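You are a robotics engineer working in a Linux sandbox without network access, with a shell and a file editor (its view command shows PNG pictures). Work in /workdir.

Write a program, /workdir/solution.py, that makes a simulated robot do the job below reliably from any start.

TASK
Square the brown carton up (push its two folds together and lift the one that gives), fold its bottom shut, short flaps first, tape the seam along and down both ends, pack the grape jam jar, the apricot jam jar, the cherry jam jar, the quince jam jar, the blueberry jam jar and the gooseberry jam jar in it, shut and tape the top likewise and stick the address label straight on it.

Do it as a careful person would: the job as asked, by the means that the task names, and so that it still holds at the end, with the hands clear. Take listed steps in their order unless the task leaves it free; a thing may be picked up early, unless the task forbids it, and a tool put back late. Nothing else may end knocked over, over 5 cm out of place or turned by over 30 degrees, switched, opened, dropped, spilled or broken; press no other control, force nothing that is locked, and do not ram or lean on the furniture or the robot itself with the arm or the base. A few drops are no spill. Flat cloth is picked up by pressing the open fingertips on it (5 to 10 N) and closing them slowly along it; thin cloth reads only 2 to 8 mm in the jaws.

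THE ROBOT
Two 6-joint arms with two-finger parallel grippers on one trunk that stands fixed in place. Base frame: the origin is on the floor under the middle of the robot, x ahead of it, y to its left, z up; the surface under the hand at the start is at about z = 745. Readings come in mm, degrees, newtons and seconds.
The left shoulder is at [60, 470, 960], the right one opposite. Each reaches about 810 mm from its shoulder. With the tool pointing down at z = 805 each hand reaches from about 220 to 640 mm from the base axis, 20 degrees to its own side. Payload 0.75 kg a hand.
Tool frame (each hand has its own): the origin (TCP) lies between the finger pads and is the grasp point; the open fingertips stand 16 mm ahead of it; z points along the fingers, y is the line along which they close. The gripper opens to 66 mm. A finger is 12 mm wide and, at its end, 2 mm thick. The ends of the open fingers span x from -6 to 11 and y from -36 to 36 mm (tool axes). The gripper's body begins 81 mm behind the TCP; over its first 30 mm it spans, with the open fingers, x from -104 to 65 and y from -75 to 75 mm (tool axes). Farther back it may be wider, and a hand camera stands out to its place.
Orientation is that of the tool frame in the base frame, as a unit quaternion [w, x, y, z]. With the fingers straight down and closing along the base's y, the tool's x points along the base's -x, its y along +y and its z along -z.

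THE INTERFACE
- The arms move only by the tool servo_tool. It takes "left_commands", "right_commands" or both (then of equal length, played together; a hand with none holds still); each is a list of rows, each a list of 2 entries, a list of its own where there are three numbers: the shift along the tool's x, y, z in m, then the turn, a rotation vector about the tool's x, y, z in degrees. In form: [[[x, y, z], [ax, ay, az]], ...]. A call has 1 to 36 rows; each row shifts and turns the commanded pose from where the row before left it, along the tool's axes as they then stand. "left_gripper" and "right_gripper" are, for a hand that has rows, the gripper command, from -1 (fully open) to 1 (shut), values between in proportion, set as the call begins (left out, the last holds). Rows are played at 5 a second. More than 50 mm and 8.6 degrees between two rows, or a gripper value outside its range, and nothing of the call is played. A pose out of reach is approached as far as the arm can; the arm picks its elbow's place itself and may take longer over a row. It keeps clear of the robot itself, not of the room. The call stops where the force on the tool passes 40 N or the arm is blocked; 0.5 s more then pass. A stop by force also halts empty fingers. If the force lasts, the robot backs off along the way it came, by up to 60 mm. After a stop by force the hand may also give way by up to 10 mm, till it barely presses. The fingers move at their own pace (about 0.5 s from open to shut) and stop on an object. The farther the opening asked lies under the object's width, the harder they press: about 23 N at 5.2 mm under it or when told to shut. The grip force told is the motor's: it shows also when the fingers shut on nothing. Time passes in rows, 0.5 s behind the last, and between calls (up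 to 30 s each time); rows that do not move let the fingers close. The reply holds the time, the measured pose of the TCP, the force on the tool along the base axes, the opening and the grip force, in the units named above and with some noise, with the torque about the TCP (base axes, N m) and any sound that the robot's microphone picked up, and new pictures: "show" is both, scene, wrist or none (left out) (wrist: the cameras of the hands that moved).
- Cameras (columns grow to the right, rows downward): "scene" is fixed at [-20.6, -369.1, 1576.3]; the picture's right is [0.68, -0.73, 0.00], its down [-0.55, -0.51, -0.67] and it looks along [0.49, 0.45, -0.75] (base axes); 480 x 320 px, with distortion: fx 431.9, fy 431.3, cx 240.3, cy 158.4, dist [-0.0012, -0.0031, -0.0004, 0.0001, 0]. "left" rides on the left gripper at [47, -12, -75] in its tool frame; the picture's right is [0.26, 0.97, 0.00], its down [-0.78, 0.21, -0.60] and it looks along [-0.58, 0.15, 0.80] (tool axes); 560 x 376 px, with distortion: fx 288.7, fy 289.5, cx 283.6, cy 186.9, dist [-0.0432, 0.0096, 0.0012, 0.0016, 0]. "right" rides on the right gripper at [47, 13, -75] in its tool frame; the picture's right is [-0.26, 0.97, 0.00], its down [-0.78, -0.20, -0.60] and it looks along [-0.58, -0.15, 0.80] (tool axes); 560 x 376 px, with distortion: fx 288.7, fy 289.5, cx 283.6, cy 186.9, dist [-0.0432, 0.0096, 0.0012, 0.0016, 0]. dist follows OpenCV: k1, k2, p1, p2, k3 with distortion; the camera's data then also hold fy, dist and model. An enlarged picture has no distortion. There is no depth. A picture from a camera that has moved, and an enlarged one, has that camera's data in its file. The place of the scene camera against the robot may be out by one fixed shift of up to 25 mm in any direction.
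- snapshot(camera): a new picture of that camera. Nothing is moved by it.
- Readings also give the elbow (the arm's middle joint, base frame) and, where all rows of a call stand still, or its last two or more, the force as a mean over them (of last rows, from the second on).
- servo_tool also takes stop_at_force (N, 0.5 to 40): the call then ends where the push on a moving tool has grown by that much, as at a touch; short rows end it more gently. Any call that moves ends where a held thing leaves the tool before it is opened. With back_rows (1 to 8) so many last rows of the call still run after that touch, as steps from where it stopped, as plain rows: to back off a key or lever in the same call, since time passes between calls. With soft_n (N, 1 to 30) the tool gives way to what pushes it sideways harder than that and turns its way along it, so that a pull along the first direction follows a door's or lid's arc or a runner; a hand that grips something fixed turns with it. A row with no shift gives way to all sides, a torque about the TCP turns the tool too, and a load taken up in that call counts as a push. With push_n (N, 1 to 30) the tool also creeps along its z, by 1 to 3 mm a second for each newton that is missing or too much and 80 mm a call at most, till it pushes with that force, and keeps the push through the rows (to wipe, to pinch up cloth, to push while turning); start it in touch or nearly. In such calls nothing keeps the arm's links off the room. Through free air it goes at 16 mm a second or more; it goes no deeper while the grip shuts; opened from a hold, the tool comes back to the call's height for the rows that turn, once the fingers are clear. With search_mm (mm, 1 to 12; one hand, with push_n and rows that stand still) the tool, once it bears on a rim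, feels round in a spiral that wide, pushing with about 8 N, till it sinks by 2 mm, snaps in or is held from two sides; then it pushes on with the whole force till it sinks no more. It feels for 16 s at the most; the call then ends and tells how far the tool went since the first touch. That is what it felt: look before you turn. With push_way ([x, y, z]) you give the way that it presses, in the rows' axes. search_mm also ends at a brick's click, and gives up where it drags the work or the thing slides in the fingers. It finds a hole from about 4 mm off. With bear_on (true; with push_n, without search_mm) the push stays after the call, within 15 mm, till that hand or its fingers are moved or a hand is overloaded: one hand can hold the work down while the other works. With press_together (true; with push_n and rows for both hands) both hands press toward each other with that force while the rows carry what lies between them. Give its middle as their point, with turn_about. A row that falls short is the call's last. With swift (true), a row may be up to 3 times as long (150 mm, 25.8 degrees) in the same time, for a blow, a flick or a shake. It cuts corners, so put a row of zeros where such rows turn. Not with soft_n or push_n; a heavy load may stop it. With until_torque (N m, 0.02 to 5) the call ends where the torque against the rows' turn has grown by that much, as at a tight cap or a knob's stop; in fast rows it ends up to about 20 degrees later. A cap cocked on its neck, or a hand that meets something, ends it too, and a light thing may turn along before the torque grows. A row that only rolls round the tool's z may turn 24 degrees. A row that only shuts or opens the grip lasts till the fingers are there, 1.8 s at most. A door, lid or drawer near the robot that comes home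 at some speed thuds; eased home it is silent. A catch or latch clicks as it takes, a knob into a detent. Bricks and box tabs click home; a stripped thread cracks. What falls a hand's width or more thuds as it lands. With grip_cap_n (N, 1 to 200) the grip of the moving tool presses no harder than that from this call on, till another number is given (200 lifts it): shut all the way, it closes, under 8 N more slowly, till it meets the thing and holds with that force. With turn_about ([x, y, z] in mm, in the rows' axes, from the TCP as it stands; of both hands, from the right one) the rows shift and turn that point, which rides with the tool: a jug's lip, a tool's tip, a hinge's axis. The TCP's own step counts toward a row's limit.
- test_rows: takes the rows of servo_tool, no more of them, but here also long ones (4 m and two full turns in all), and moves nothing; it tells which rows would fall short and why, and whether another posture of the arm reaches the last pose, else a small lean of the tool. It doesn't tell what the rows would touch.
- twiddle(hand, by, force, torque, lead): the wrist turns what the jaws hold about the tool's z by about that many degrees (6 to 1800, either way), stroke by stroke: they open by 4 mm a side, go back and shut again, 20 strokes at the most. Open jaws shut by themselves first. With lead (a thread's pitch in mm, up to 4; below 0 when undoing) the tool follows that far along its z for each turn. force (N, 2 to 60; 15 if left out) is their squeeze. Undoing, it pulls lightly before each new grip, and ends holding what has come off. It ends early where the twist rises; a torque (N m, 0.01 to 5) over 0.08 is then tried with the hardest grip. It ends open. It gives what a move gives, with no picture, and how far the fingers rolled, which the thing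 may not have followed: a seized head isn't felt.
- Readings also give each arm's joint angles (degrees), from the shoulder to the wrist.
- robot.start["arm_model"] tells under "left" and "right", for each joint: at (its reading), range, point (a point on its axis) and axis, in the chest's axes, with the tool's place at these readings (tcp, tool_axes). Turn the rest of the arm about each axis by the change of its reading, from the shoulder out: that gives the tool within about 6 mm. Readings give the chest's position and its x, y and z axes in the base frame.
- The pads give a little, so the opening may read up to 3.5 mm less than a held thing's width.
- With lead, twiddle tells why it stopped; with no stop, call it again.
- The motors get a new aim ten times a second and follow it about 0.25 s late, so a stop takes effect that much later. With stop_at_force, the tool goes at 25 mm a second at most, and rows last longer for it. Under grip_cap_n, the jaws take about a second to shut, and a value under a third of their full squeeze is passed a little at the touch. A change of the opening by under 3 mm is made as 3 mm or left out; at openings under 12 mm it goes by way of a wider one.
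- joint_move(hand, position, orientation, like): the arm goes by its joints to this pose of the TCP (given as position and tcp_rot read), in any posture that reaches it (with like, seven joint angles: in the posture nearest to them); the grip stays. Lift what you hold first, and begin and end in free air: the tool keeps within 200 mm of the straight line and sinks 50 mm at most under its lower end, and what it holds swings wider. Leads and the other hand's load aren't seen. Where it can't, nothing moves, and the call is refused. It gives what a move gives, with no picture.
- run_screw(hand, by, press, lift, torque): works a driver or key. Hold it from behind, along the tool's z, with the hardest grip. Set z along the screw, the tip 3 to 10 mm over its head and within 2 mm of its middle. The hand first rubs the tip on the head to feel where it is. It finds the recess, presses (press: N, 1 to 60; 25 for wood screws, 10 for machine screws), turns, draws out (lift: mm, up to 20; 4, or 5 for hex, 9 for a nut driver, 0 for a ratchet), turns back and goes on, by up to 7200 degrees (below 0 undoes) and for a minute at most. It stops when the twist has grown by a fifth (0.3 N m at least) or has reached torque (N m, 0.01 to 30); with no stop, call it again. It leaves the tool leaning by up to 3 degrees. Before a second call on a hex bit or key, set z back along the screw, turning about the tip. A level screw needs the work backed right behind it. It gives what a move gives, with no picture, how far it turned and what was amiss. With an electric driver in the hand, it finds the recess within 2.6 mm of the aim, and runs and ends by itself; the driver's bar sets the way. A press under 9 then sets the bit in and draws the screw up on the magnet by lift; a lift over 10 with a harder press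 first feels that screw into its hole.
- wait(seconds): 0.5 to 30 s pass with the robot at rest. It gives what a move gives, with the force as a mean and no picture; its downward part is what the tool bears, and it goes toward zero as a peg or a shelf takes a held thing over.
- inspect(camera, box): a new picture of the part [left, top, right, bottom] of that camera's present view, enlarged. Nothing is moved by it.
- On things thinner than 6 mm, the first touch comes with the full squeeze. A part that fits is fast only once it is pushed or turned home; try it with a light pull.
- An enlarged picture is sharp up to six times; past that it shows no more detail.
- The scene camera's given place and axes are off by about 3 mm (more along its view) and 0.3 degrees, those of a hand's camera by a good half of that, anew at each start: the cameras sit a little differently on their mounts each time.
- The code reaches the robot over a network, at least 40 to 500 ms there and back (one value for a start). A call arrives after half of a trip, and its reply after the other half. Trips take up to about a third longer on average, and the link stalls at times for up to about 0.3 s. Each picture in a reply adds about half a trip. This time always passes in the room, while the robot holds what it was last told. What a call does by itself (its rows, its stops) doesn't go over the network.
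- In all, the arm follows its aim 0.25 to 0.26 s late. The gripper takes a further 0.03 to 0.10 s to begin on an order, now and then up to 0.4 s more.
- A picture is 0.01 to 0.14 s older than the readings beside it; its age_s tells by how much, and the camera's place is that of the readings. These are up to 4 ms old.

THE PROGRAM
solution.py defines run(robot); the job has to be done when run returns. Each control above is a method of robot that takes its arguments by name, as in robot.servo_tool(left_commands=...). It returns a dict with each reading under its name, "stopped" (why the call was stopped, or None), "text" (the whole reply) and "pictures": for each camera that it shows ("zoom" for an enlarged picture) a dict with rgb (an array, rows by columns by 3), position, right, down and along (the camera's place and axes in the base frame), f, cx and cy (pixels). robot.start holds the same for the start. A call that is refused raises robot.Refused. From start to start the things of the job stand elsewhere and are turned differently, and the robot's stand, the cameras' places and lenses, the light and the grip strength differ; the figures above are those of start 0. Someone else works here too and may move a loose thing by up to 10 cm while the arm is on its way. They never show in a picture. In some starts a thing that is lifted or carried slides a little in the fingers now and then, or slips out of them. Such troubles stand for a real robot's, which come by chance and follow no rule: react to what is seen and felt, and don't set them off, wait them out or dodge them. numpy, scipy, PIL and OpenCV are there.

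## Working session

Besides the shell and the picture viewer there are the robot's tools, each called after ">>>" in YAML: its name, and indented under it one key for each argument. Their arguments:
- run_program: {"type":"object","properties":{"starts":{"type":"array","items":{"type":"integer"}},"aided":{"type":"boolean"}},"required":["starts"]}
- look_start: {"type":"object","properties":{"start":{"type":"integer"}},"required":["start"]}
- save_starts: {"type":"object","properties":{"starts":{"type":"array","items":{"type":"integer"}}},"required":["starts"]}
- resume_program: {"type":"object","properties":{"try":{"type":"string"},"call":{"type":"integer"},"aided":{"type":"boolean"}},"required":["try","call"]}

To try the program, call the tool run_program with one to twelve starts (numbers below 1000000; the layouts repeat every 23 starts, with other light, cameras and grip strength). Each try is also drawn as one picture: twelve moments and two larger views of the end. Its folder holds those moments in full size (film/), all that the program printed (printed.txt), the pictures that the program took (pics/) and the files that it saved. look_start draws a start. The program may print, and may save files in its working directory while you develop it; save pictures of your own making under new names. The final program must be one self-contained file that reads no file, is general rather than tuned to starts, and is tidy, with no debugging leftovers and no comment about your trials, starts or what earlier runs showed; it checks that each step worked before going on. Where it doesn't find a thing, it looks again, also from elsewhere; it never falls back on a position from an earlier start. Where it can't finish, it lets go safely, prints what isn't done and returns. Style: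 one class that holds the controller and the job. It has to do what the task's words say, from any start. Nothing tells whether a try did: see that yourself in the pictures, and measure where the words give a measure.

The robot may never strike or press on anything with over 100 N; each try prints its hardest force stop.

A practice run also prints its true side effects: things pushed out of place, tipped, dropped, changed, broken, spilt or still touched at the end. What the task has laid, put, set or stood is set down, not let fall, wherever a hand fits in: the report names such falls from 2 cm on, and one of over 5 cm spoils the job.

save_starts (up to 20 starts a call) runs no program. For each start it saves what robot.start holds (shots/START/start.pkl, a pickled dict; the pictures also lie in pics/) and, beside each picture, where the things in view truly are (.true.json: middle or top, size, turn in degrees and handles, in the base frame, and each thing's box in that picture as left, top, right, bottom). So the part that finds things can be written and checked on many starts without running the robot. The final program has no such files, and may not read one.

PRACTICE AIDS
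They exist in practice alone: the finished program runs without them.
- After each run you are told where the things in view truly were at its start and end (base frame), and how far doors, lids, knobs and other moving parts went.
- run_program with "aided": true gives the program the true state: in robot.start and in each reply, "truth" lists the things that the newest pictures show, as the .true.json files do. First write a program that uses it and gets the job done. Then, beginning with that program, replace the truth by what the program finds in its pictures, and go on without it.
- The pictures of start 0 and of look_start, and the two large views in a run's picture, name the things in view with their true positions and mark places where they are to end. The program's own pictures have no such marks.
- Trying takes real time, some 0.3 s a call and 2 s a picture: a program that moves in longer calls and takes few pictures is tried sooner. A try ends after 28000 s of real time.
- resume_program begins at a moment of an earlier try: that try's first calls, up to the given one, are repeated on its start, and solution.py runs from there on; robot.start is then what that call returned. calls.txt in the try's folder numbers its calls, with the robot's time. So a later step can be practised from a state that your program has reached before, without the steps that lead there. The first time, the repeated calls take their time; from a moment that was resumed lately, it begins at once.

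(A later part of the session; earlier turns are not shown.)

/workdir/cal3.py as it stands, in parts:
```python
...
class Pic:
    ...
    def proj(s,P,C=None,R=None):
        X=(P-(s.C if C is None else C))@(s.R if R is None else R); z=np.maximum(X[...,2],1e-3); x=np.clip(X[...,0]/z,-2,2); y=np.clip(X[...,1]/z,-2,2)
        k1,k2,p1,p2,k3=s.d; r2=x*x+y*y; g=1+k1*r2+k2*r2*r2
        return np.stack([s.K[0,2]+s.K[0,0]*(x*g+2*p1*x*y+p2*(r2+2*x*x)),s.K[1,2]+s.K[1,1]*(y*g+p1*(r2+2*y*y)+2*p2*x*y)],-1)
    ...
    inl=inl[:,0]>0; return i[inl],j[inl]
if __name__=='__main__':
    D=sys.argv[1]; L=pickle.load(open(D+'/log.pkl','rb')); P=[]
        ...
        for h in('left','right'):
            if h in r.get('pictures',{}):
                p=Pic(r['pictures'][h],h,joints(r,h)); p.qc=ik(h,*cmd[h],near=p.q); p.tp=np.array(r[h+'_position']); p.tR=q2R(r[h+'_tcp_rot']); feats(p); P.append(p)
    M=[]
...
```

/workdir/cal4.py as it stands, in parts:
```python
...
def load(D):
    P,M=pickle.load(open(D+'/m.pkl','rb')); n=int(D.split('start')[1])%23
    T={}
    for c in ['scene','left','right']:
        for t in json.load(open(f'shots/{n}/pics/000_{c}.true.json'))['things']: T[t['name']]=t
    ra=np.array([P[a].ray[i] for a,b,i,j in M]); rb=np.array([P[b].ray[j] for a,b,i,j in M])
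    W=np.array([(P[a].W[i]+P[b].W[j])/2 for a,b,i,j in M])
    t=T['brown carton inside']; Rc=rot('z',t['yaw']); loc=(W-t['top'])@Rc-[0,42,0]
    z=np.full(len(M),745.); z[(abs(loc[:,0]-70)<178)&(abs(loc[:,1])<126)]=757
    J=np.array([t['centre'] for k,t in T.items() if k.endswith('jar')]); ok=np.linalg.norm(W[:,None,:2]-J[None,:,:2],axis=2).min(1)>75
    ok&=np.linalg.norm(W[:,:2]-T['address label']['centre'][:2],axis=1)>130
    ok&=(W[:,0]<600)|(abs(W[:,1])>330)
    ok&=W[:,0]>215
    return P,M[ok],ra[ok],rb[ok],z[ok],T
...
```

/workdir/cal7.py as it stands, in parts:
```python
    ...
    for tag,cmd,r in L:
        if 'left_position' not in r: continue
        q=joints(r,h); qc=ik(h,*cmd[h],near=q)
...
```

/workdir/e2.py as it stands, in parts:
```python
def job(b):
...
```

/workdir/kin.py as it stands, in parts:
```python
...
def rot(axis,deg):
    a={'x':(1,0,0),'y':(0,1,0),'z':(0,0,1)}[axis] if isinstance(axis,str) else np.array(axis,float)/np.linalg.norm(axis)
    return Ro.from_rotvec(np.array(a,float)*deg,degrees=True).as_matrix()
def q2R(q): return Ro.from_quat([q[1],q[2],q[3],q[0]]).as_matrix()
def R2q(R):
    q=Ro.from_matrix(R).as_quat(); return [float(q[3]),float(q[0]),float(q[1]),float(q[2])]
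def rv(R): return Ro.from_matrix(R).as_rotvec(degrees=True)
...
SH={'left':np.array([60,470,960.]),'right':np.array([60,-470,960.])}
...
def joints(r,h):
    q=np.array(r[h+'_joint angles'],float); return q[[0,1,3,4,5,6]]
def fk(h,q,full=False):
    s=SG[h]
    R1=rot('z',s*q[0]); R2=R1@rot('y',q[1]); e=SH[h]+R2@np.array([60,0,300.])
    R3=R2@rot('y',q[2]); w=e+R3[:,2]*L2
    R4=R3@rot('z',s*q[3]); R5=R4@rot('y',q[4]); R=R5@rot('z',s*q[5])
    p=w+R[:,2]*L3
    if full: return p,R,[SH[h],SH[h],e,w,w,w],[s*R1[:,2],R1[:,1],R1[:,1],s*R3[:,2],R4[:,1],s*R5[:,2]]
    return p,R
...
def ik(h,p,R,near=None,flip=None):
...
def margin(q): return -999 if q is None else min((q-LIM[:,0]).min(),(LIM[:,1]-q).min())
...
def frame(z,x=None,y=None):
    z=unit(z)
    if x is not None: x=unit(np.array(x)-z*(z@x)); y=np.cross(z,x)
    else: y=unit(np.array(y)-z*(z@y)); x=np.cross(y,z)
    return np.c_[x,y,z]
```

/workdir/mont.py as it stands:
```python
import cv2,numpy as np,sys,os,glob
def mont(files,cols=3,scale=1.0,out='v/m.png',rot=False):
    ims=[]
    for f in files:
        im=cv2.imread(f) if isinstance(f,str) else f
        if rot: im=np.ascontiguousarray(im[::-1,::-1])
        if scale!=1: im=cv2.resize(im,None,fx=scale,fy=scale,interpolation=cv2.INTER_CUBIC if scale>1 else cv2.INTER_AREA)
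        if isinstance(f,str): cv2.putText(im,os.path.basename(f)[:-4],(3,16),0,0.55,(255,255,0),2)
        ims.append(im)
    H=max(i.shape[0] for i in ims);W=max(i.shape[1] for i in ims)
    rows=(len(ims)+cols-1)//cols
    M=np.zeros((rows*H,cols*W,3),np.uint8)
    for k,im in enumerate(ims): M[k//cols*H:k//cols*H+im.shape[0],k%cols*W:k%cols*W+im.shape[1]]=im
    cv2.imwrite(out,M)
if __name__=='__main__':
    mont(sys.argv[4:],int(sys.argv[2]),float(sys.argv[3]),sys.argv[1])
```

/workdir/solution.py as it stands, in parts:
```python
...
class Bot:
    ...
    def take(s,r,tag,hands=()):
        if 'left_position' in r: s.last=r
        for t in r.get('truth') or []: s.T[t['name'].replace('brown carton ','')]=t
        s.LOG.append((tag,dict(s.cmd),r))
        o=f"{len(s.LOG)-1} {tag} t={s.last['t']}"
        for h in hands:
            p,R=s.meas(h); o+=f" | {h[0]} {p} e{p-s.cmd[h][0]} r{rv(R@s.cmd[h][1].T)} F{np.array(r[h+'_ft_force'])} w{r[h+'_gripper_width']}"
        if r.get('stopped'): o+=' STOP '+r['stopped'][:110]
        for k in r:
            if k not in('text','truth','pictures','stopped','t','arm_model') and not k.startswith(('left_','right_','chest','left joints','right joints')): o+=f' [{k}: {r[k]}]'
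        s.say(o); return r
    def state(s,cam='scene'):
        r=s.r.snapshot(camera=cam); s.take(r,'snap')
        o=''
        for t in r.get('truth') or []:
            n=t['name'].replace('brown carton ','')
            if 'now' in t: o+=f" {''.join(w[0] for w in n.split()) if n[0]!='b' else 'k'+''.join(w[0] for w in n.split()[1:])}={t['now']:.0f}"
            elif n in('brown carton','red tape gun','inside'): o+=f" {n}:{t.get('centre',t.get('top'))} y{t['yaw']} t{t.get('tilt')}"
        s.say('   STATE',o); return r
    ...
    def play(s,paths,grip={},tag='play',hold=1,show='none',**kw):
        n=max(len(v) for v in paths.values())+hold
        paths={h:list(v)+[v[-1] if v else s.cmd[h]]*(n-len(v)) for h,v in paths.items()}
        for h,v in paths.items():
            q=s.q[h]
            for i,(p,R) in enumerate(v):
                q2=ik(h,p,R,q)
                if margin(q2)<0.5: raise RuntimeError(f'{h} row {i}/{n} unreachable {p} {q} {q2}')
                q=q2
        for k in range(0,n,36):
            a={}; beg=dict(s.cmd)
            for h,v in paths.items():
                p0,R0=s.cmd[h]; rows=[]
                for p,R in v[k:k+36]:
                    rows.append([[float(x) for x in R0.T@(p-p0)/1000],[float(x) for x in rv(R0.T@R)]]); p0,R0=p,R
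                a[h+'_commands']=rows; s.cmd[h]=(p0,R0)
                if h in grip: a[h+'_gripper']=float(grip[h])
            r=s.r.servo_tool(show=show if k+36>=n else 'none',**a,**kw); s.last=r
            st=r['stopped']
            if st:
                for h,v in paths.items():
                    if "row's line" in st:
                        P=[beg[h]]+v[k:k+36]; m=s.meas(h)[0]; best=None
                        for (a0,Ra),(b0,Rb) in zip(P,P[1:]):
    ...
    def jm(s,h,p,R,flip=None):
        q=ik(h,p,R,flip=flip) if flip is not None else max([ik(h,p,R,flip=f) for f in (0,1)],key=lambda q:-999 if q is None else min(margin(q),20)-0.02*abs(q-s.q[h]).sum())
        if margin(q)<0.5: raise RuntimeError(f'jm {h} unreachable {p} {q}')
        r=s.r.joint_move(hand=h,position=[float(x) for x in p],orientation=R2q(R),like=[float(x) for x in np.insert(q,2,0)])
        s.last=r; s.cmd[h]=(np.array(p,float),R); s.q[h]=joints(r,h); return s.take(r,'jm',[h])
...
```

```bash
cd /workdir; cat > bot.py <<'EOF'
import pickle, traceback
H=('left','right')
FRIC=np.array([.27,.62,.45,.1,.13,.3]); SAG=np.array([0,1.66,1.42,5,4,10])
EZ=np.array([0,0,1.])
def sag(h,q):
    p,R,P,A=fk(h,q,True); e,w=P[2],P[3]; pts=[(SH[h]+e)/2,(e+w)/2,w+R[:,2]*70-R[:,0]*12]
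    return SAG*np.array([sum(m*np.cross(x-P[j],-EZ)@A[j]/1000 for k,(x,m) in enumerate(zip(pts,(.3,.6,1))) if k>=(0,0,1,2,2,2)[j]) for j in range(6)])
CAL={4:[[0.09,0.08,0.04,1.46,-1.28,-0.11],[-1.84,-0.25,0.32,3.05,2.51,3.5]],13:[[1.31,-0.04,0.24,-2.64,-3.05,0.99],[1.14,0.31,-0.11,-3.43,-1.93,-1.83]]}
class Bot:
    def __init__(s,robot):
        s.r=robot; s.last=robot.start; s.LOG=[]; s.f=open('log.txt','w'); s.n=0
        s.off=dict(zip(H,np.array(CAL[START])))
        s.cmd={h:s.raw(h) for h in H}; s.q={h:joints(s.last,h)+s.off[h] for h in H}; s.des={h:s.meas(h) for h in H}; s.T={}
        s.b={h:np.zeros(6) for h in H}; s.trim={h:np.zeros(6) for h in H}; s.scene=robot.start['pictures'].get('scene')
        s.take(robot.start,'start')
        try:
            S=RESUME; S=pickle.load(open(S[0]+'/st.pkl','rb'))[S[1]]; s.__dict__.update(S)
        except NameError: pass
        s.ST={}
    def mark(s,name):
        import copy
        s.ST[name]=copy.deepcopy({k:getattr(s,k) for k in('cmd','q','des','b','trim','T','scene')}); pickle.dump(s.ST,open('st.pkl','wb')); s.say('MARK',name,'call',len(s.LOG)-1)
    def say(s,*a): print(*a,file=s.f,flush=True)
    def raw(s,h): return np.array(s.last[h+'_position'],float),q2R(s.last[h+'_tcp_rot'])
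    def meas(s,h): return fk(h,joints(s.last,h)+s.off[h])
    def take(s,r,tag,hands=()):
        if 'left_position' in r: s.last=r
        for t in r.get('truth') or []: s.T[t['name'].replace('brown carton ','')]=t
        s.LOG.append((tag,dict(s.cmd),r,dict(s.des)))
        o=f"{len(s.LOG)-1} {tag} t={s.last['t']}"
        for h in hands:
            p,R=s.meas(h); o+=f" | {h[0]} {p.round()} e{p-s.des[h][0]} r{rv(R@s.des[h][1].T).round()} F{np.array(r[h+'_ft_force']).round()} w{r[h+'_gripper_width']}"
        if r.get('stopped'): o+=' STOP '+r['stopped'][:150]
        for k in r:
            if k not in('text','truth','pictures','stopped','t','arm_model') and not k.startswith(('left_','right_','chest','left joints','right joints','stopped in')) and 'times;' not in k: o+=f' [{k}: {r[k]}]'
        if hands: s.say(o.replace('  ',' ').replace('. ',' ').replace('.]',']'))
        return r
    def state(s,cam='scene',r=None):
        if r is None: r=s.r.snapshot(camera=cam); s.take(r,'snap')
        o=''
        for t in sorted(r.get('truth') or [],key=lambda t:t['name']):
            n=t['name'].replace('brown carton ','')
            if 'now' in t: o+=f" {''.join(w[0] for w in n.split()) if n[0]!='b' else 'k'+''.join(w[0] for w in n.split()[1:])}={t['now']:.0f}"
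            elif n in('brown carton','red tape gun','inside') or 'tape' in n: o+=f" {n}:{t.get('centre',t.get('top'))} y{t.get('yaw')} t{t.get('tilt')}"
        s.say('   STATE',o); return r
    def line(s,h,wps,step=25,turn=6,start=None,about=None):
        p0,R0=start or s.des[h]; out=[]; a=np.zeros(3) if about is None else np.array(about,float)
        for p,R in wps:
            p=np.array(p,float); R=R0 if R is None else R; v=rv(R0.T@R)
            n=int(max(1,np.ceil(np.linalg.norm(p-p0)/step),np.ceil(np.linalg.norm(v)/turn)))
            for i in range(1,n+1):
                Ri=R0@Ro.from_rotvec(v*i/n,degrees=True).as_matrix(); c=p0+R0@a+(p+R@a-p0-R0@a)*i/n
                out.append((c-Ri@a,Ri))
            p0,R0=p,R
        return out
    def play(s,paths,grip={},tag='play',hold=2,relax=True,show='none',**kw):
        n=max(len(v) for v in paths.values())+hold
        paths={h:list(v)+[v[-1] if v else s.des[h]]*(n-len(v)) for h,v in paths.items()}; C={}
        for h,v in paths.items():
            q=s.q[h]; b=s.b[h]; C[h]=[]
            for i,(p,R) in enumerate(v):
                q2=ik(h,p,R,q)
                if q2 is None or margin(q2-s.off[h])<1: raise RuntimeError(f'{h} row {i}/{n} unreachable {p} {q} {q2}')
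                b=np.clip(b+(q2-q)/0.15,-1,1); q=q2; C[h].append((q,b))
            if relax: C[h].append((q,b*0)); v.append(v[-1])
        n+=relax
        for k in range(0,n,36):
            a={}; beg=dict(s.des)
            for h,v in C.items():
                p0,R0=s.cmd[h]; rows=[]
                for q,b in v[k:k+36]:
                    p,R=fk(h,q-s.off[h]-sag(h,q)+FRIC*b+s.trim[h])
                    rows.append([[float(x) for x in R0.T@(p-p0)/1000],[float(x) for x in rv(R0.T@R)]]); p0,R0=p,R
                a[h+'_commands']=rows; s.cmd[h]=(p0,R0); s.q[h]=q; s.b[h]=b; s.des[h]=fk(h,q)
                if h in grip: a[h+'_gripper']=float(grip[h])
            r=s.r.servo_tool(show=show if k+36>=n else 'none',**a,**kw); s.last=r
            st=r['stopped']
            if st:
                for h,v in paths.items():
                    s.cmd[h]=s.raw(h); s.des[h]=s.meas(h); s.q[h]=joints(r,h)+s.off[h]; s.b[h]=np.zeros(6)
            s.take(r,tag,paths)
            if st: break
        return r
    def settle(s,h,n=2):
        for i in range(n):
            e=s.q[h]-joints(s.last,h)-s.off[h]
            if np.linalg.norm(s.meas(h)[0]-s.des[h][0])<1.5: break
            s.trim[h]+=e*0.8; s.b[h]=np.clip(e/0.15,-1,1); s.play({h:[s.des[h]]},tag='settle')
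    def go(s,h,p,R=None,step=30,turn=6,g=None,about=None,**kw):
        return s.play({h:s.line(h,[(p,R)],step,turn,about=about)},grip={} if g is None else {h:g},**kw)
    def rel(s,h,d,**kw): return s.go(h,s.des[h][0]+np.array(d,float),**kw)
    def grip(s,h,g,n=3,**kw): return s.play({h:[s.des[h]]*n},grip={h:g},tag='grip',**kw)
    def jm(s,h,p,R,flip=None):
        q=ik(h,p,R,flip=flip) if flip is not None else max([ik(h,p,R,flip=f) for f in (0,1)],key=lambda q:-999 if q is None else min(margin(q),20)-0.02*abs(q-s.q[h]).sum())
        if margin(q)<1: raise RuntimeError(f'jm {h} unreachable {p} {q}')
        s.trim[h]=np.zeros(6); qc=q-s.off[h]-sag(h,q); pc,Rc=fk(h,qc)
        r=s.r.joint_move(hand=h,position=[float(x) for x in pc],orientation=R2q(Rc),like=[float(x) for x in np.insert(qc,2,0)])
        s.last=r; s.cmd[h]=(pc,Rc); s.q[h]=q; s.des[h]=fk(h,q); s.b[h]=np.zeros(6); return s.take(r,'jm',[h])
    def zoom(s,cam,P,half,pic=None):
        c=s.scene if pic is None else pic
        X=np.array([c['right'],c['down'],c['along']])@(np.array(P,float)-c['position']); u=c['cx']+c['f']*X[0]/X[2]; v=c['cy']+c['f']*X[1]/X[2]; w=c['f']*half/X[2]
        h_,w_=c['rgb'].shape[:2]
        r=s.r.inspect(camera=cam,box=[int(max(0,u-1.5*w)),int(max(0,v-w)),int(min(w_,u+1.5*w)),int(min(h_,v+w))]); s.take(r,'zoom'); return r
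def run(robot):
    b=Bot(robot)
    try: job(b)
    except Exception: b.say(traceback.format_exc()); print('EXC')
    pickle.dump(b.LOG,open('log.pkl','wb'))
def aim(az,el,x=None,y=None):
    return frame(rot('z',az)@rot('y',el)@[1,0,0],x=x,y=y)
EOF
python3 -c "
from kin import *
exec(open('bot.py').read())
# reach map for far fold
for az in (60,90,120,150):
  for el in (90,70,55,40):
    R=aim(az,el,x=-EZ if el<90 else [-1,0,0]); p=np.array([565,37,747.])-16*R[:,2]; q=ik('right',p,R,flip=0); print(az,el,q, margin(q))
"
cat > show.sh <<'EOF'
#!/bin/sh
# show.sh [cols] [scale] [glob]
D=$(ls -dt /workdir/runs/* | head -1); echo $D; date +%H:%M; cut -c1-250 $D/log.txt | tail -${N:-60}; python3 /workdir/mont.py /workdir/v/a.png ${1:-3} ${2:-1} $(ls $D/pics/${3:-*zoom}.png | grep -v /000_)
EOF
chmod +x show.sh
```

```text
60 90 None -999
60 70 None -999
60 55 [ 42.1  73.   29.9  14.6  44.4 -25.4] -2.9629760348983325
60 40 [ 40.7  64.7  55.   51.5  18.8 -62.6] 5.327730479963591
90 90 None -999
90 70 None -999
90 55 None -999
90 40 None -999
120 90 None -999
120 70 None -999
120 55 None -999
120 40 None -999
150 90 None -999
150 70 None -999
150 55 None -999
150 40 None -999
```

```bash
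cd /workdir; cat > mosaic.py <<'EOF'
from cal3 import *
exec([l for l in open('bot.py') if l.startswith('CAL=')][0])
def corrected(D):
    P,M=pickle.load(open(D+'/m.pkl','rb')); n=int(D.split('start')[1])
    for p in P:
        y=np.array(CAL[n][p.h=='right']); p0,R0=fk(p.h,p.q); p1,R1=fk(p.h,p.q+y); Dm=R1@R0.T; p.C=p1+Dm@(p.C-p0); p.R=Dm@p.R
    return P
if __name__=='__main__':
  out=[]
  for D in sys.argv[1:]:
    P=corrected(D); X,Y=np.meshgrid(np.arange(850,100,-1.5),np.arange(750,-750,-1.5),indexing='ij'); W=np.stack([X,Y,0*X+745],-1)
    best=np.zeros(X.shape); im=np.zeros(X.shape+(3,),np.uint8)
    for p in P:
        u=p.proj(W).astype(np.float32); a=cv2.remap(p.rgb,u[...,0],u[...,1],1)
        m=np.ones((376,560),np.uint8); cv2.fillPoly(m,[np.array(k) for k in ([[0,240],[185,135],[210,165],[185,376],[0,376]],[[360,90],[560,100],[560,376],[490,376],[360,130]])],0)
        if p.h=='left': m=m[:,::-1].copy()
        m=cv2.erode(m,np.ones((15,15)),borderValue=0)
        d=W-p.C; w=cv2.remap(m,u[...,0],u[...,1],0)*(-d[...,2]/np.linalg.norm(d,axis=-1))*((d@p.R[:,2])>0); k=w>best; im[k]=a[k]; best[k]=w[k]
    im=im[...,::-1].copy()
    for x in range(200,801,100): r=int((850-x)/1.5); cv2.line(im,(0,r),(999,r),(255,255,0),1); cv2.putText(im,str(x),(0,r),0,.4,(255,255,0))
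    for y in range(-600,601,200): c=int((750-y)/1.5); cv2.line(im,(c,0),(c,499),(255,255,0),1); cv2.putText(im,str(y),(c,495),0,.4,(255,255,0))
    out.append(im)
  cv2.imwrite('v/a.png',np.vstack(out))
EOF
python3 mosaic.py runs/007_start4 runs/007_start13
```

```text
(no output)
```

View /workdir/v/a.png

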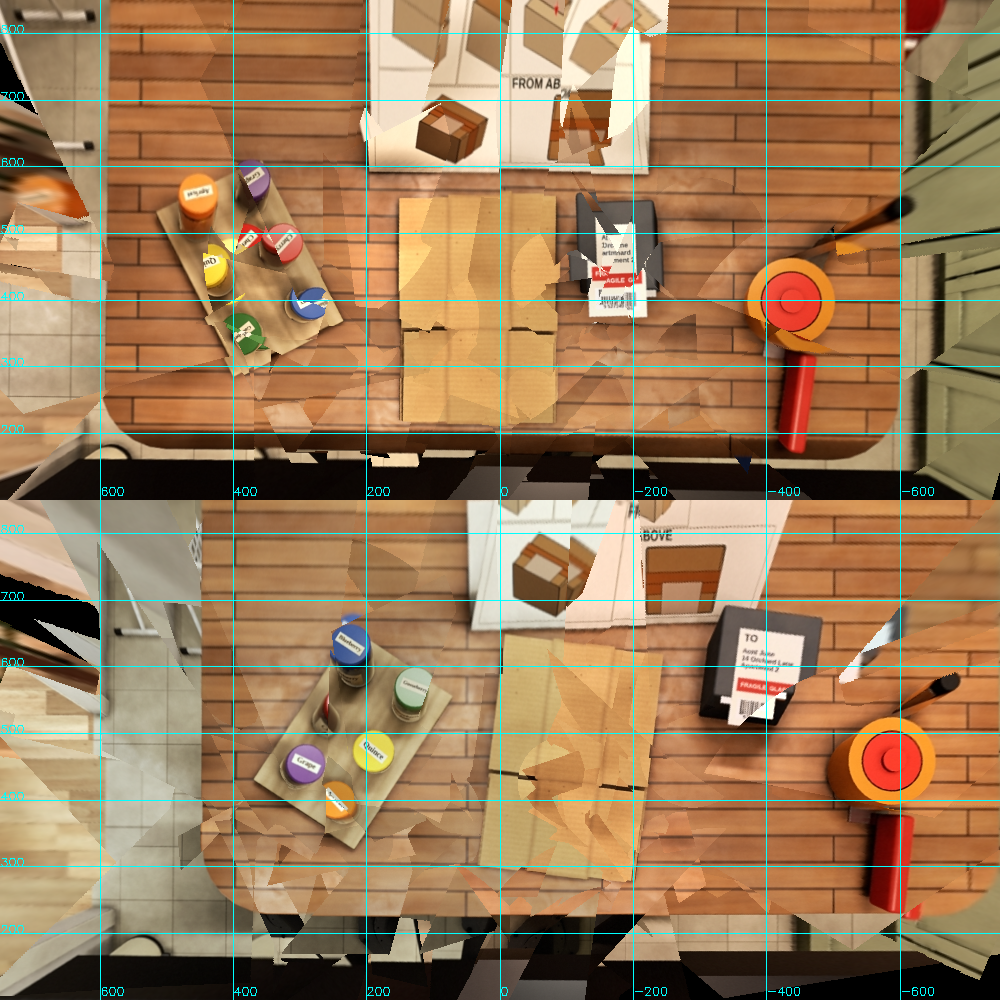

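```bash
cd /workdir
cat > core.py <<'EOF'
"""Set up a flat carton, pack six jam jars in it, tape it shut and label it."""
import cv2
import numpy as np
from scipy.optimize import least_squares
from scipy.spatial.transform import Rotation

HANDS = ("left", "right")
EX, EY, EZ = np.eye(3)
TABLE = 745.0

# The arm: its six joints leave out the third reading, which never moves.
SIDE = {"left": -1, "right": 1}
SHOULDER = {"left": np.array([60, 470, 960.0]), "right": np.array([60, -470, 960.0])}
LIMITS = np.array([[-175, 175], [-104, 70], [2, 178], [-175, 175], [-105, 126], [-175, 175.0]])
UPPER_ARM, FOREARM, HAND, ELBOW_BEND = 305.94, 300.0, 199.7, 11.31
FRICTION = np.array([0.27, 0.62, 0.45, 0.1, 0.13, 0.3])
SAG = np.array([0, 1.66, 1.42, 5, 4, 10])


def vec(*a):
    return np.array(a, float)


def unit(v):
    return np.asarray(v, float) / np.linalg.norm(v)


def rot(axis, degrees):
    return Rotation.from_rotvec(np.asarray(axis, float) * degrees, degrees=True).as_matrix()


def rotvec(R):
    return Rotation.from_matrix(R).as_rotvec(degrees=True)


def wrap(degrees):
    return (degrees + 180) % 360 - 180


def frame(z, x=None, y=None):
    """Axes with the given z, and x or y as near as may be to the one given."""
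    z = unit(z)
    if x is None:
        x = np.cross(y, z)
    x = unit(x - z * (z @ x))
    return np.c_[x, np.cross(z, x), z]


def down(yaw=0.0, pitch=0.0, roll=0.0):
    """Tool axes with the fingers down; a negative pitch leans them toward the yaw's way."""
    return rot(EZ, yaw) @ rot(EY, pitch) @ rot(EX, roll) @ np.diag([-1.0, 1, -1])


def chain(hand, q):
    """Elbow, wrist, tool axes and joint axes at these joint angles."""
    s = SIDE[hand]
    R1 = rot(EZ, s * q[0])
    R3 = R1 @ rot(EY, q[1] + q[2])
    R4 = R3 @ rot(EZ, s * q[3])
    R = R4 @ rot(EY, q[4]) @ rot(EZ, s * q[5])
    elbow = SHOULDER[hand] + R1 @ rot(EY, q[1] + ELBOW_BEND) @ EZ * UPPER_ARM
    axes = np.array([s * EZ, R1[:, 1], R1[:, 1], s * R3[:, 2], R4[:, 1], s * R[:, 2]])
    return elbow, elbow + R3[:, 2] * FOREARM, R, axes


def fk(hand, q):
    _, wrist, R, _ = chain(hand, q)
    return wrist + R[:, 2] * HAND, R


def ik(hand, p, R, near=None, flip=0):
    """Joint angles for a pose: those nearest to `near`, else with the given wrist flip."""
    s = SIDE[hand]
    w = p - R[:, 2] * HAND - SHOULDER[hand]
    d = np.linalg.norm(w)
    if not 60 < d < UPPER_ARM + FOREARM - 1:
        return None
    q1 = np.degrees(np.arctan2(w[1], w[0]))
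    lift = np.degrees(np.arccos((UPPER_ARM**2 + d * d - FOREARM**2) / (2 * UPPER_ARM * d)))
    bend = np.degrees(np.arccos((UPPER_ARM**2 + FOREARM**2 - d * d) / (2 * UPPER_ARM * FOREARM)))
    q2 = np.degrees(np.arctan2(np.hypot(w[0], w[1]), w[2])) - lift - ELBOW_BEND
    q3 = 180 - bend + ELBOW_BEND
    M = (rot(EZ, q1) @ rot(EY, q2 + q3)).T @ R
    q4, q6 = np.degrees([np.arctan2(M[1, 2], M[0, 2]), np.arctan2(M[2, 1], -M[2, 0])])
    q5 = np.degrees(np.arccos(np.clip(M[2, 2], -1, 1)))
    both = [vec(s * q1, q2, q3, s * q4, q5, s * q6),
            vec(s * q1, q2, q3, s * wrap(q4 + 180), -q5, s * wrap(q6 + 180))]
    if near is None:
        return both[flip]
    return min((near + wrap(q - near) for q in both), key=lambda q: abs(q - near).sum())


def margin(q):
    """Degrees left to the nearest joint limit."""
    return -999.0 if q is None else min((q - LIMITS[:, 0]).min(), (LIMITS[:, 1] - q).min())


def sag(hand, q):
    """Degrees by which gravity pulls each joint off its command."""
    elbow, wrist, R, axes = chain(hand, q)
    shoulder = SHOULDER[hand]
    masses = [((shoulder + elbow) / 2, 0.3), ((elbow + wrist) / 2, 0.6), (wrist + R @ vec(-12, 0, 70), 1.0)]
    out = np.zeros(6)
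    for j, (point, first) in enumerate(zip([shoulder] * 2 + [elbow] + [wrist] * 3, (0, 0, 1, 2, 2, 2))):
        out[j] = sum(m * (c - point) for c, m in masses[first:]) @ np.cross(-EZ, axes[j])
    return SAG * out / 1000


def project(view, points):
    """Pixels of base-frame points in a view; points behind the camera land far outside."""
    X = (np.asarray(points, float) - view["C"]) @ view["R"]
    z = np.maximum(X[..., 2], 1e-3)
    x, y = np.clip(X[..., 0] / z, -2, 2), np.clip(X[..., 1] / z, -2, 2)
    k1, k2, p1, p2, _ = view["dist"]
    r2 = x * x + y * y
    g = 1 + k1 * r2 + k2 * r2 * r2
    return np.stack([view["cx"] + view["f"] * (x * g + 2 * p1 * x * y + p2 * (r2 + 2 * x * x)),
                     view["cy"] + view["fy"] * (y * g + p1 * (r2 + 2 * y * y) + 2 * p2 * x * y)], -1)


def sample(image, pixels, nearest=False):
    """The image's values at an array of pixels; zero outside."""
    u = np.asarray(pixels, np.float32)
    flat = u if u.ndim == 3 else u.reshape(1, -1, 2)
    out = cv2.remap(image, flat[..., 0], flat[..., 1], cv2.INTER_NEAREST if nearest else cv2.INTER_LINEAR)
    return out.reshape(u.shape[:-1] + image.shape[2:])


class Packer:
    """The controller of both arms, the camera work and the job."""

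    def __init__(self, robot):
        self.robot = robot
        self.last = robot.start
        self.offset = {h: np.zeros(6) for h in HANDS}
        self.mount = {h: np.zeros(6) for h in HANDS}
        self.trim = {h: np.zeros(6) for h in HANDS}
        self.command, self.q, self.slack = {}, {}, {}
        for hand in HANDS:
            self.resync(hand)

    # ------------------------------------------------------------------ arm control

    def call(self, tool, **arguments):
        reply = getattr(self.robot, tool)(**arguments)
        if "left_position" in reply:
            self.last = reply
        return reply

    def read_joints(self, hand):
        return np.delete(np.array(self.last[hand + "_joint angles"], float), 2)

    def read_pose(self, hand):
        w, x, y, z = self.last[hand + "_tcp_rot"]
        return vec(*self.last[hand + "_position"]), Rotation.from_quat([x, y, z, w]).as_matrix()

    def measured(self, hand):
        """Where the tool truly is."""
        return fk(hand, self.read_joints(hand) + self.offset[hand])

    def aim(self, hand):
        """Where the tool was last meant to be."""
        return fk(hand, self.q[hand])

    def resync(self, hand):
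        """Take the present pose as the commanded one, as the robot does after a stop."""
        self.command[hand] = self.read_pose(hand)
        self.q[hand] = self.read_joints(hand) + self.offset[hand]
        self.slack[hand] = np.zeros(6)

    def motor_pose(self, hand, q, slack):
        """The pose to command so that the soft joints come to q against gravity and friction."""
        return fk(hand, q - self.offset[hand] - sag(hand, q) + FRICTION * slack + self.trim[hand])

    def line(self, start, waypoints, step=30.0, turn=6.0, about=(0, 0, 0)):
        """Poses along straight legs, on which the tool point `about` moves evenly."""
        (p0, R0), poses = start, []
        for p, R in waypoints:
            R = R0 if R is None else R
            v, a, b = rotvec(R0.T @ R), p0 + R0 @ about, p + R @ about
            n = int(np.ceil(max(1, np.linalg.norm(p - p0) / step, np.linalg.norm(v) / turn)))
            for t in np.arange(1, n + 1) / n:
                Rt = R0 @ rot(v, t)
                poses.append((a + (b - a) * t - Rt @ about, Rt))
            p0, R0 = p, R
        return poses

    def track(self, hand, poses, q):
        """Joint angles along the poses, going on from q; None if one is out of reach."""
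        out = []
        for p, R in poses:
            q = ik(hand, p, R, q)
            if q is None or margin(q - self.offset[hand]) < 1.5:
                return None
            out.append(q)
        return out

    def play(self, paths, grips=None, rest=2, show="none", **options):
        """Move the hands through their lists of poses together, and let them come to rest."""
        count = max(len(poses) for poses in paths.values())
        plans = {}
        for hand, poses in paths.items():
            angles = self.track(hand, poses, self.q[hand])
            if angles is None:
                raise RuntimeError(f"the {hand} hand can't reach its place")
            angles = [self.q[hand]] + angles
            angles += angles[-1:] * (count + rest - len(poses))
            slack, plans[hand] = self.slack[hand], []
            for before, q in zip(angles, angles[1:]):
                slack = np.clip(slack + (q - before) / 0.15, -1, 1)
                plans[hand].append((q, slack))
            if rest:
                plans[hand].append((angles[-1], np.zeros(6)))
        total = len(plans[hand])
        for first in range(0, total, 36):
            arguments = dict(options, show=show if first + 36 >= total else "none")
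            for hand, plan in plans.items():
                rows = []
                for self.q[hand], self.slack[hand] in plan[first:first + 36]:
                    (p0, R0), (p, R) = self.command[hand], self.motor_pose(hand, self.q[hand], self.slack[hand])
                    rows.append([(R0.T @ (p - p0) / 1000).tolist(), rotvec(R0.T @ R).tolist()])
                    self.command[hand] = p, R
                arguments[hand + "_commands"] = rows
                if grips and hand in grips:
                    arguments[hand + "_gripper"] = float(1 - np.clip(grips[hand], 0, 66) / 33)
            reply = self.call("servo_tool", **arguments)
            if reply["stopped"]:
                for hand in paths:
                    self.resync(hand)
                break
        return reply

    def move(self, hand, *waypoints, step=30.0, turn=6.0, about=(0, 0, 0), grip=None, **options):
        poses = self.line(self.aim(hand), waypoints, step, turn, about)
        return self.play({hand: poses}, None if grip is None else {hand: grip}, **options)

    def shift(self, hand, by, **options):
        return self.move(hand, (self.aim(hand)[0] + by, None), **options)

    def grip(self, hand, width, **options):
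        self.play({hand: [self.aim(hand)] * 2}, {hand: width}, **options)
        return self.last[hand + "_gripper_width"]

    def settle(self, hand, within=1.5):
        """Trim away what is left between the aim and the measured pose."""
        for _ in range(2):
            if np.linalg.norm(self.measured(hand)[0] - self.aim(hand)[0]) < within:
                return
            error = self.q[hand] - self.read_joints(hand) - self.offset[hand]
            self.trim[hand] = self.trim[hand] + 0.7 * error
            self.slack[hand] = np.clip(error / 0.2, -1, 1)
            self.play({hand: [self.aim(hand)]})

    def swing(self, hand, p, R, flip=None):
        """Go to a pose through free air by the joints, changing the posture if need be."""
        choices = [ik(hand, p, R, flip=f) for f in ((0, 1) if flip is None else (flip,))]
        q = max(choices, key=lambda q: -999 if q is None else min(margin(q), 15) - 0.02 * abs(q - self.q[hand]).sum())
        if q is None or margin(q - self.offset[hand]) < 1.5:
            raise RuntimeError(f"the {hand} hand can't reach its place")
        self.trim[hand] = np.zeros(6)
        position, axes = self.motor_pose(hand, q, 0)
        x, y, z, w = Rotation.from_matrix(axes).as_quat().tolist()
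        reply = self.call("joint_move", hand=hand, position=position.tolist(), orientation=[w, x, y, z],
                          like=np.insert(q - self.offset[hand], 2, 0).tolist())
        self.command[hand], self.q[hand], self.slack[hand] = (position, axes), q, np.zeros(6)
        if reply["stopped"]:
            self.resync(hand)
        return reply

    # ------------------------------------------------------------------ cameras

    def view(self, picture, hand=None):
        """A picture with its camera's data; a hand's camera is put where it truly is."""
        axes = np.array([picture["right"], picture["down"], picture["along"]], float).T
        view = {"rgb": picture["rgb"], "hand": hand, "f": picture["f"], "fy": picture.get("fy", picture["f"]),
                "cx": picture["cx"], "cy": picture["cy"], "dist": picture.get("dist", (0,) * 5),
                "C": vec(*picture["position"]), "R": Rotation.from_matrix(axes).as_matrix()}
        if hand:
            p, R = self.read_pose(hand)
            view["q"] = ik(hand, p, R, self.read_joints(hand))
            view["in_tool"] = (view["C"] - p) @ R, R.T @ view["R"]
            view["clear"] = self.clear_of_fingers(view["rgb"])
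            view["C"], view["R"] = self.camera_pose(view, self.offset[hand], self.mount[hand])
        return view

    def camera_pose(self, view, offset, mount):
        p, R = fk(view["hand"], view["q"] + offset)
        place, axes = view["in_tool"]
        return p + R @ (place + mount[:3]), R @ rot(mount[3:], 1) @ axes

    def clear_of_fingers(self, rgb):
        """Mask of a hand's picture without the large black shapes at its lower rim."""
        level = cv2.GaussianBlur(rgb.max(2), (0, 0), 1.5)
        dark = (level < 0.27 * np.percentile(level, 85)).astype(np.uint8)
        dark = cv2.morphologyEx(dark, cv2.MORPH_OPEN, np.ones((5, 5)))
        _, parts = cv2.connectedComponents(dark)
        rim = np.r_[parts[-1], parts[110:, 0], parts[110:, -1]]
        fingers = np.isin(parts, rim[rim > 0]).astype(np.uint8)
        return cv2.erode(1 - fingers, np.ones((7, 7)), borderValue=0)

    # ------------------------------------------------------------------ survey and calibration

    def survey(self):
        """Pictures of the whole table from both hands, in varied postures."""
        stations = [(330, 440, 1090, 0, 0), (470, 480, 1090, -45, 8), (400, 400, 1100, -100, 5),
                    (300, 330, 1060, -10, -12), (400, 260, 1080, 35, 12), (330, 190, 1050, 95, 0),
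                    (370, 170, 1010, 125, 12), (300, 230, 1090, 60, -10)]
        views = [self.view(self.robot.start["pictures"][h], h) for h in HANDS]
        for k, (x, y, z, yaw, pitch) in enumerate(stations):
            paths = {}
            for hand, s in SIDE.items():
                pose = vec(x, -s * y, z), down(s * yaw, pitch)
                paths[hand] = self.line(self.aim(hand), [pose], 36, 6.5)
            reply = self.play(paths, {h: 66 for h in HANDS}, show="wrist")
            views += [self.view(reply["pictures"][h], h) for h in HANDS]
        return views

    def table_features(self, view):
        """SIFT features of the view laid flat on the table: places, rays and descriptors."""
        cell, height = 1.25, TABLE + 5
        x, y = np.meshgrid(np.arange(170, 900, cell), np.arange(-750, 750, cell))
        plane = np.stack([x, y, np.full_like(x, height)], -1)
        pixels = project(view, plane)
        flat = sample(cv2.cvtColor(view["rgb"], cv2.COLOR_RGB2GRAY), pixels)
        mask = sample(cv2.erode(view["clear"], np.ones((7, 7))), pixels, nearest=True)
        mask[np.linalg.norm(plane - view["C"], axis=-1) > 2.0 * (view["C"][2] - TABLE)] = 0
        sift = cv2.SIFT_create(contrastThreshold=0.01, edgeThreshold=12)
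        keys = {(round(k.pt[0]), round(k.pt[1])): k for k in sift.detect(flat, mask) if k.size > 3}
        for key in keys.values():
            key.angle = 0
        keys, descriptors = sift.compute(flat, list(keys.values()))
        if len(keys) < 10:
            return None
        places = np.array([[170 + k.pt[0] * cell, -750 + k.pt[1] * cell, height] for k in keys])
        return places, (places - view["C"]) @ view["R"], np.sqrt(descriptors / descriptors.sum(1, keepdims=True))

    def match_features(self, one, other):
        distance = np.sqrt(np.maximum(2 - 2 * one[2] @ other[2].T, 0))
        distance[np.linalg.norm(one[0][:, None] - other[0], axis=2) > 95] = 2
        best, two = distance.argmin(1), np.partition(distance, 1, axis=1)
        mutual = distance.argmin(0)[best] == np.arange(len(best))
        i = np.flatnonzero(mutual & (two[:, 0] < np.minimum(0.85 * two[:, 1], 0.55)))
        if len(i) >= 10:
            _, inliers = cv2.findHomography(one[0][i, :2], other[0][best[i], :2], cv2.RANSAC, 2.5)
            if inliers is not None and inliers.sum() >= 10:
                i = i[inliers[:, 0] > 0][:80]
                return one[1][i], other[1][best[i]]
        return None

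    def calibrate(self, views):
        """Find the joints' zero errors and the cameras' seats that make all views agree on the table."""
        features = [self.table_features(v) for v in views]
        pairs, rays = [], []
        for a in range(len(views)):
            for b in range(a):
                found = features[a] and features[b] and self.match_features(features[a], features[b])
                if found:
                    pairs += [(a, b)] * len(found[0])
                    rays.append(np.stack(found, 1))
        if len(pairs) < 200:
            return False
        pairs, rays = np.array(pairs), np.concatenate(rays)
        spread = np.tile([1.5, 0.4, 0.4, 3, 3, 3, 1.7, 1.7, 1.7, 0.17, 0.17, 0.17], 2)

        def misfit(x):
            x = dict(zip(HANDS, x.reshape(2, 2, 6)))
            C, R = (np.array(a)[pairs] for a in zip(*[self.camera_pose(v, *x[v["hand"]]) for v in views]))
            ways = np.einsum("nkij,nkj->nki", R, rays)
            ways /= -ways[..., 2:]
            gap, parallax = (a[:, 0, :2] - a[:, 1, :2] for a in (C + ways * (C[..., 2:] - TABLE), ways))
            size = np.linalg.norm(parallax, axis=1) + 1e-6
            across = (gap[:, 0] * parallax[:, 1] - gap[:, 1] * parallax[:, 0]) / size
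            along = (gap * parallax).sum(1) / size
            on_carton = along - 11.5 * size
            return np.r_[across, np.where(abs(on_carton) < 0.5 * abs(along), on_carton, along)]

        x = np.ravel([(self.offset[h], self.mount[h]) for h in HANDS])
        for scale in (30, 15, 8, 4, 2, 1.5, 1, 1, 0.8, 0.8, 0.8, 0.8):
            r = misfit(x)
            J = np.array([misfit(x + d) - r for d in np.eye(24) * 1e-3]).T.clip(-0.05, 0.05) / 1e-3
            weight = 0.1 / (scale**2 + r * r)
            x = x - np.linalg.solve(J.T @ (J * weight[:, None]) + np.diag(spread**-2), J.T @ (weight * r) + x / spread**2)
        for hand, (offset, mount) in zip(HANDS, x.reshape(2, 2, 6)):
            self.q[hand] = self.q[hand] + offset - self.offset[hand]
            self.offset[hand], self.mount[hand] = offset, mount
        for view in views:
            view["C"], view["R"] = self.camera_pose(view, self.offset[view["hand"]], self.mount[view["hand"]])
        self.note("calibrated", len(pairs), np.median(abs(misfit(x))), x.reshape(2, 12).round(2).tolist())
        return np.median(abs(misfit(x))) < 1.2

    def note(self, *words):
        pass
EOF
cat > dev.py <<'EOF'
import pickle, traceback, copy, time, os, glob
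np.set_printoptions(precision=1,suppress=True,linewidth=250)
class Dev(Packer):
    SKIP=('robot','last','f','LOG','ST','n','picked')
    def __init__(s,robot):
        s.f=open('log.txt','w'); s.LOG=[]; s.ST={}; s.n=0; s.T={}
        super().__init__(robot); s.scene=robot.start['pictures'].get('scene'); s.absorb(robot.start)
        if 'RESUME' in globals():
            n,S=pickle.load(open('/workdir/runs/'+RESUME[0]+'/st.pkl','rb'))[RESUME[1]]; s.__dict__.update(S); s.n=n
    def absorb(s,r):
        for t in r.get('truth') or []: s.T[t['name'].replace('brown carton ','')]=t
    def mark(s,name):
        s.ST[name]=(s.n,copy.deepcopy({k:v for k,v in s.__dict__.items() if k not in s.SKIP and not callable(v)})); pickle.dump(s.ST,open('st.pkl','wb')); s.note('MARK',name,'call',s.n)
    def note(s,*a): print(*a,file=s.f,flush=True)
    def call(s,tool,**a):
        r=super().call(tool,**a); s.n+=1; s.absorb(r)
        s.LOG.append((s.n,tool,{k:v for k,v in a.items() if 'commands' not in k},r,dict(s.q),dict(s.offset),dict(s.mount))); return r
    def rep(s,tag,hands,r,want):
        o=f"{s.n} {tag} t{s.last['t']:.0f}"
        for h in hands:
            p,R=s.measured(h); o+=f" |{h[0]} {p.round()} e{(p-want[h][0]).round()} r{rotvec(R@want[h][1].T).round()} F{np.array(r[h+'_ft_force']).round()} w{r[h+'_gripper_width']:.0f}"
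        if r.get('stopped'): o+=' STOP '+r['stopped'][:130]
        for k in r:
            if k not in('text','truth','pictures','stopped','t','arm_model') and not k.startswith(('left_','right_','chest','left joints','right joints','stopped in')): o+=f' [{k}: {r[k]}]'
        o=o.replace('. ',' ').replace('.]',']').replace('-0 ','0 ').replace('-0]','0]')
        while '  ' in o: o=o.replace('  ',' ')
        s.note(o.replace('[ ','['))
    def play(s,paths,*a,**k):
        for h,v in paths.items():
            if s.track(h,v,s.q[h]) is None:
                q=s.q[h]
                for i,(p,R) in enumerate(v):
                    q2=ik(h,p,R,q)
                    if q2 is None or margin(q2-s.offset[h])<1.5: s.note('UNREACH',h,i,len(v),p,q,q2); break
                    q=q2
        r=super().play(paths,*a,**k); s.rep('play',paths,r,{h:v[-1] if v else s.aim(h) for h,v in paths.items()}); return r
    def swing(s,h,p,R,*a,**k):
        try: r=super().swing(h,p,R,*a,**k)
        except RuntimeError: s.note('UNREACH',h,p,ik(h,p,R),ik(h,p,R,flip=1)); raise
        s.rep('swing',[h],r,{h:(p,R)}); return r
    def state(s,cam='scene',r=None):
        if r is None: r=s.call('snapshot',camera=cam)
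        o=''
        for t in sorted(r.get('truth') or [],key=lambda t:t['name']):
            n=t['name'].replace('brown carton ','')
            if 'now' in t: o+=f" {''.join(w[0] for w in n.split()) if n[0]!='b' else 'k'+''.join(w[0] for w in n.split()[1:])}={t['now']:.0f}"
            elif n in('brown carton','red tape gun','inside') or 'tape' in n: o+=f" {n[-6:]}:{[int(x) for x in t.get('centre',t.get('top'))]} y{t.get('yaw')} t{t.get('tilt')}"
        s.note('   STATE',o); return r
    def zoom(s,P,half,cam='scene',c=None):
        c=c or s.scene
        X=np.array([c['right'],c['down'],c['along']])@(np.array(P,float)-c['position']); u=c['cx']+c['f']*X[0]/X[2]; v=c['cy']+c['f']*X[1]/X[2]; w=c['f']*half/X[2]
        h_,w_=c['rgb'].shape[:2]
        r=s.call('inspect',camera=cam,box=[int(max(0,u-1.5*w)),int(max(0,v-w)),int(min(w_,u+1.5*w)),int(min(h_,v+w))]); s.state(r=r); return r
    def cached_cal(s,start):
        for h,v in zip(HANDS,pickle.load(open('/workdir/cal.pkl','rb'))[start]):
            s.offset[h],s.mount[h]=v[:6],v[6:]; s.resync(h)
def run(robot):
    b=Dev(robot)
    try: job(b)
    except Exception: b.note(traceback.format_exc()); print('EXC')
    pickle.dump(b.LOG,open('log.pkl','wb'))
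def heading(az,el,x=None,y=None): return frame(rot(EZ,az)@rot(EY,el)@EX,x=x,y=y)
EOF
cat > mk.sh <<'EOF'
#!/bin/sh
cd /workdir; (sed '/^def run(robot)/,$d' core.py; cat dev.py "$@") > solution.py; python3 -m py_compile solution.py
EOF
cat > e3.py <<'EOF'
def job(b):
    v=b.survey(); t=time.process_time(); ok=b.calibrate(v); b.note(ok,time.process_time()-t)
    pickle.dump((v,b.offset,b.mount,b.T),open('views.pkl','wb'))
EOF
./mk.sh e3.py
```

```text
(no output)
```

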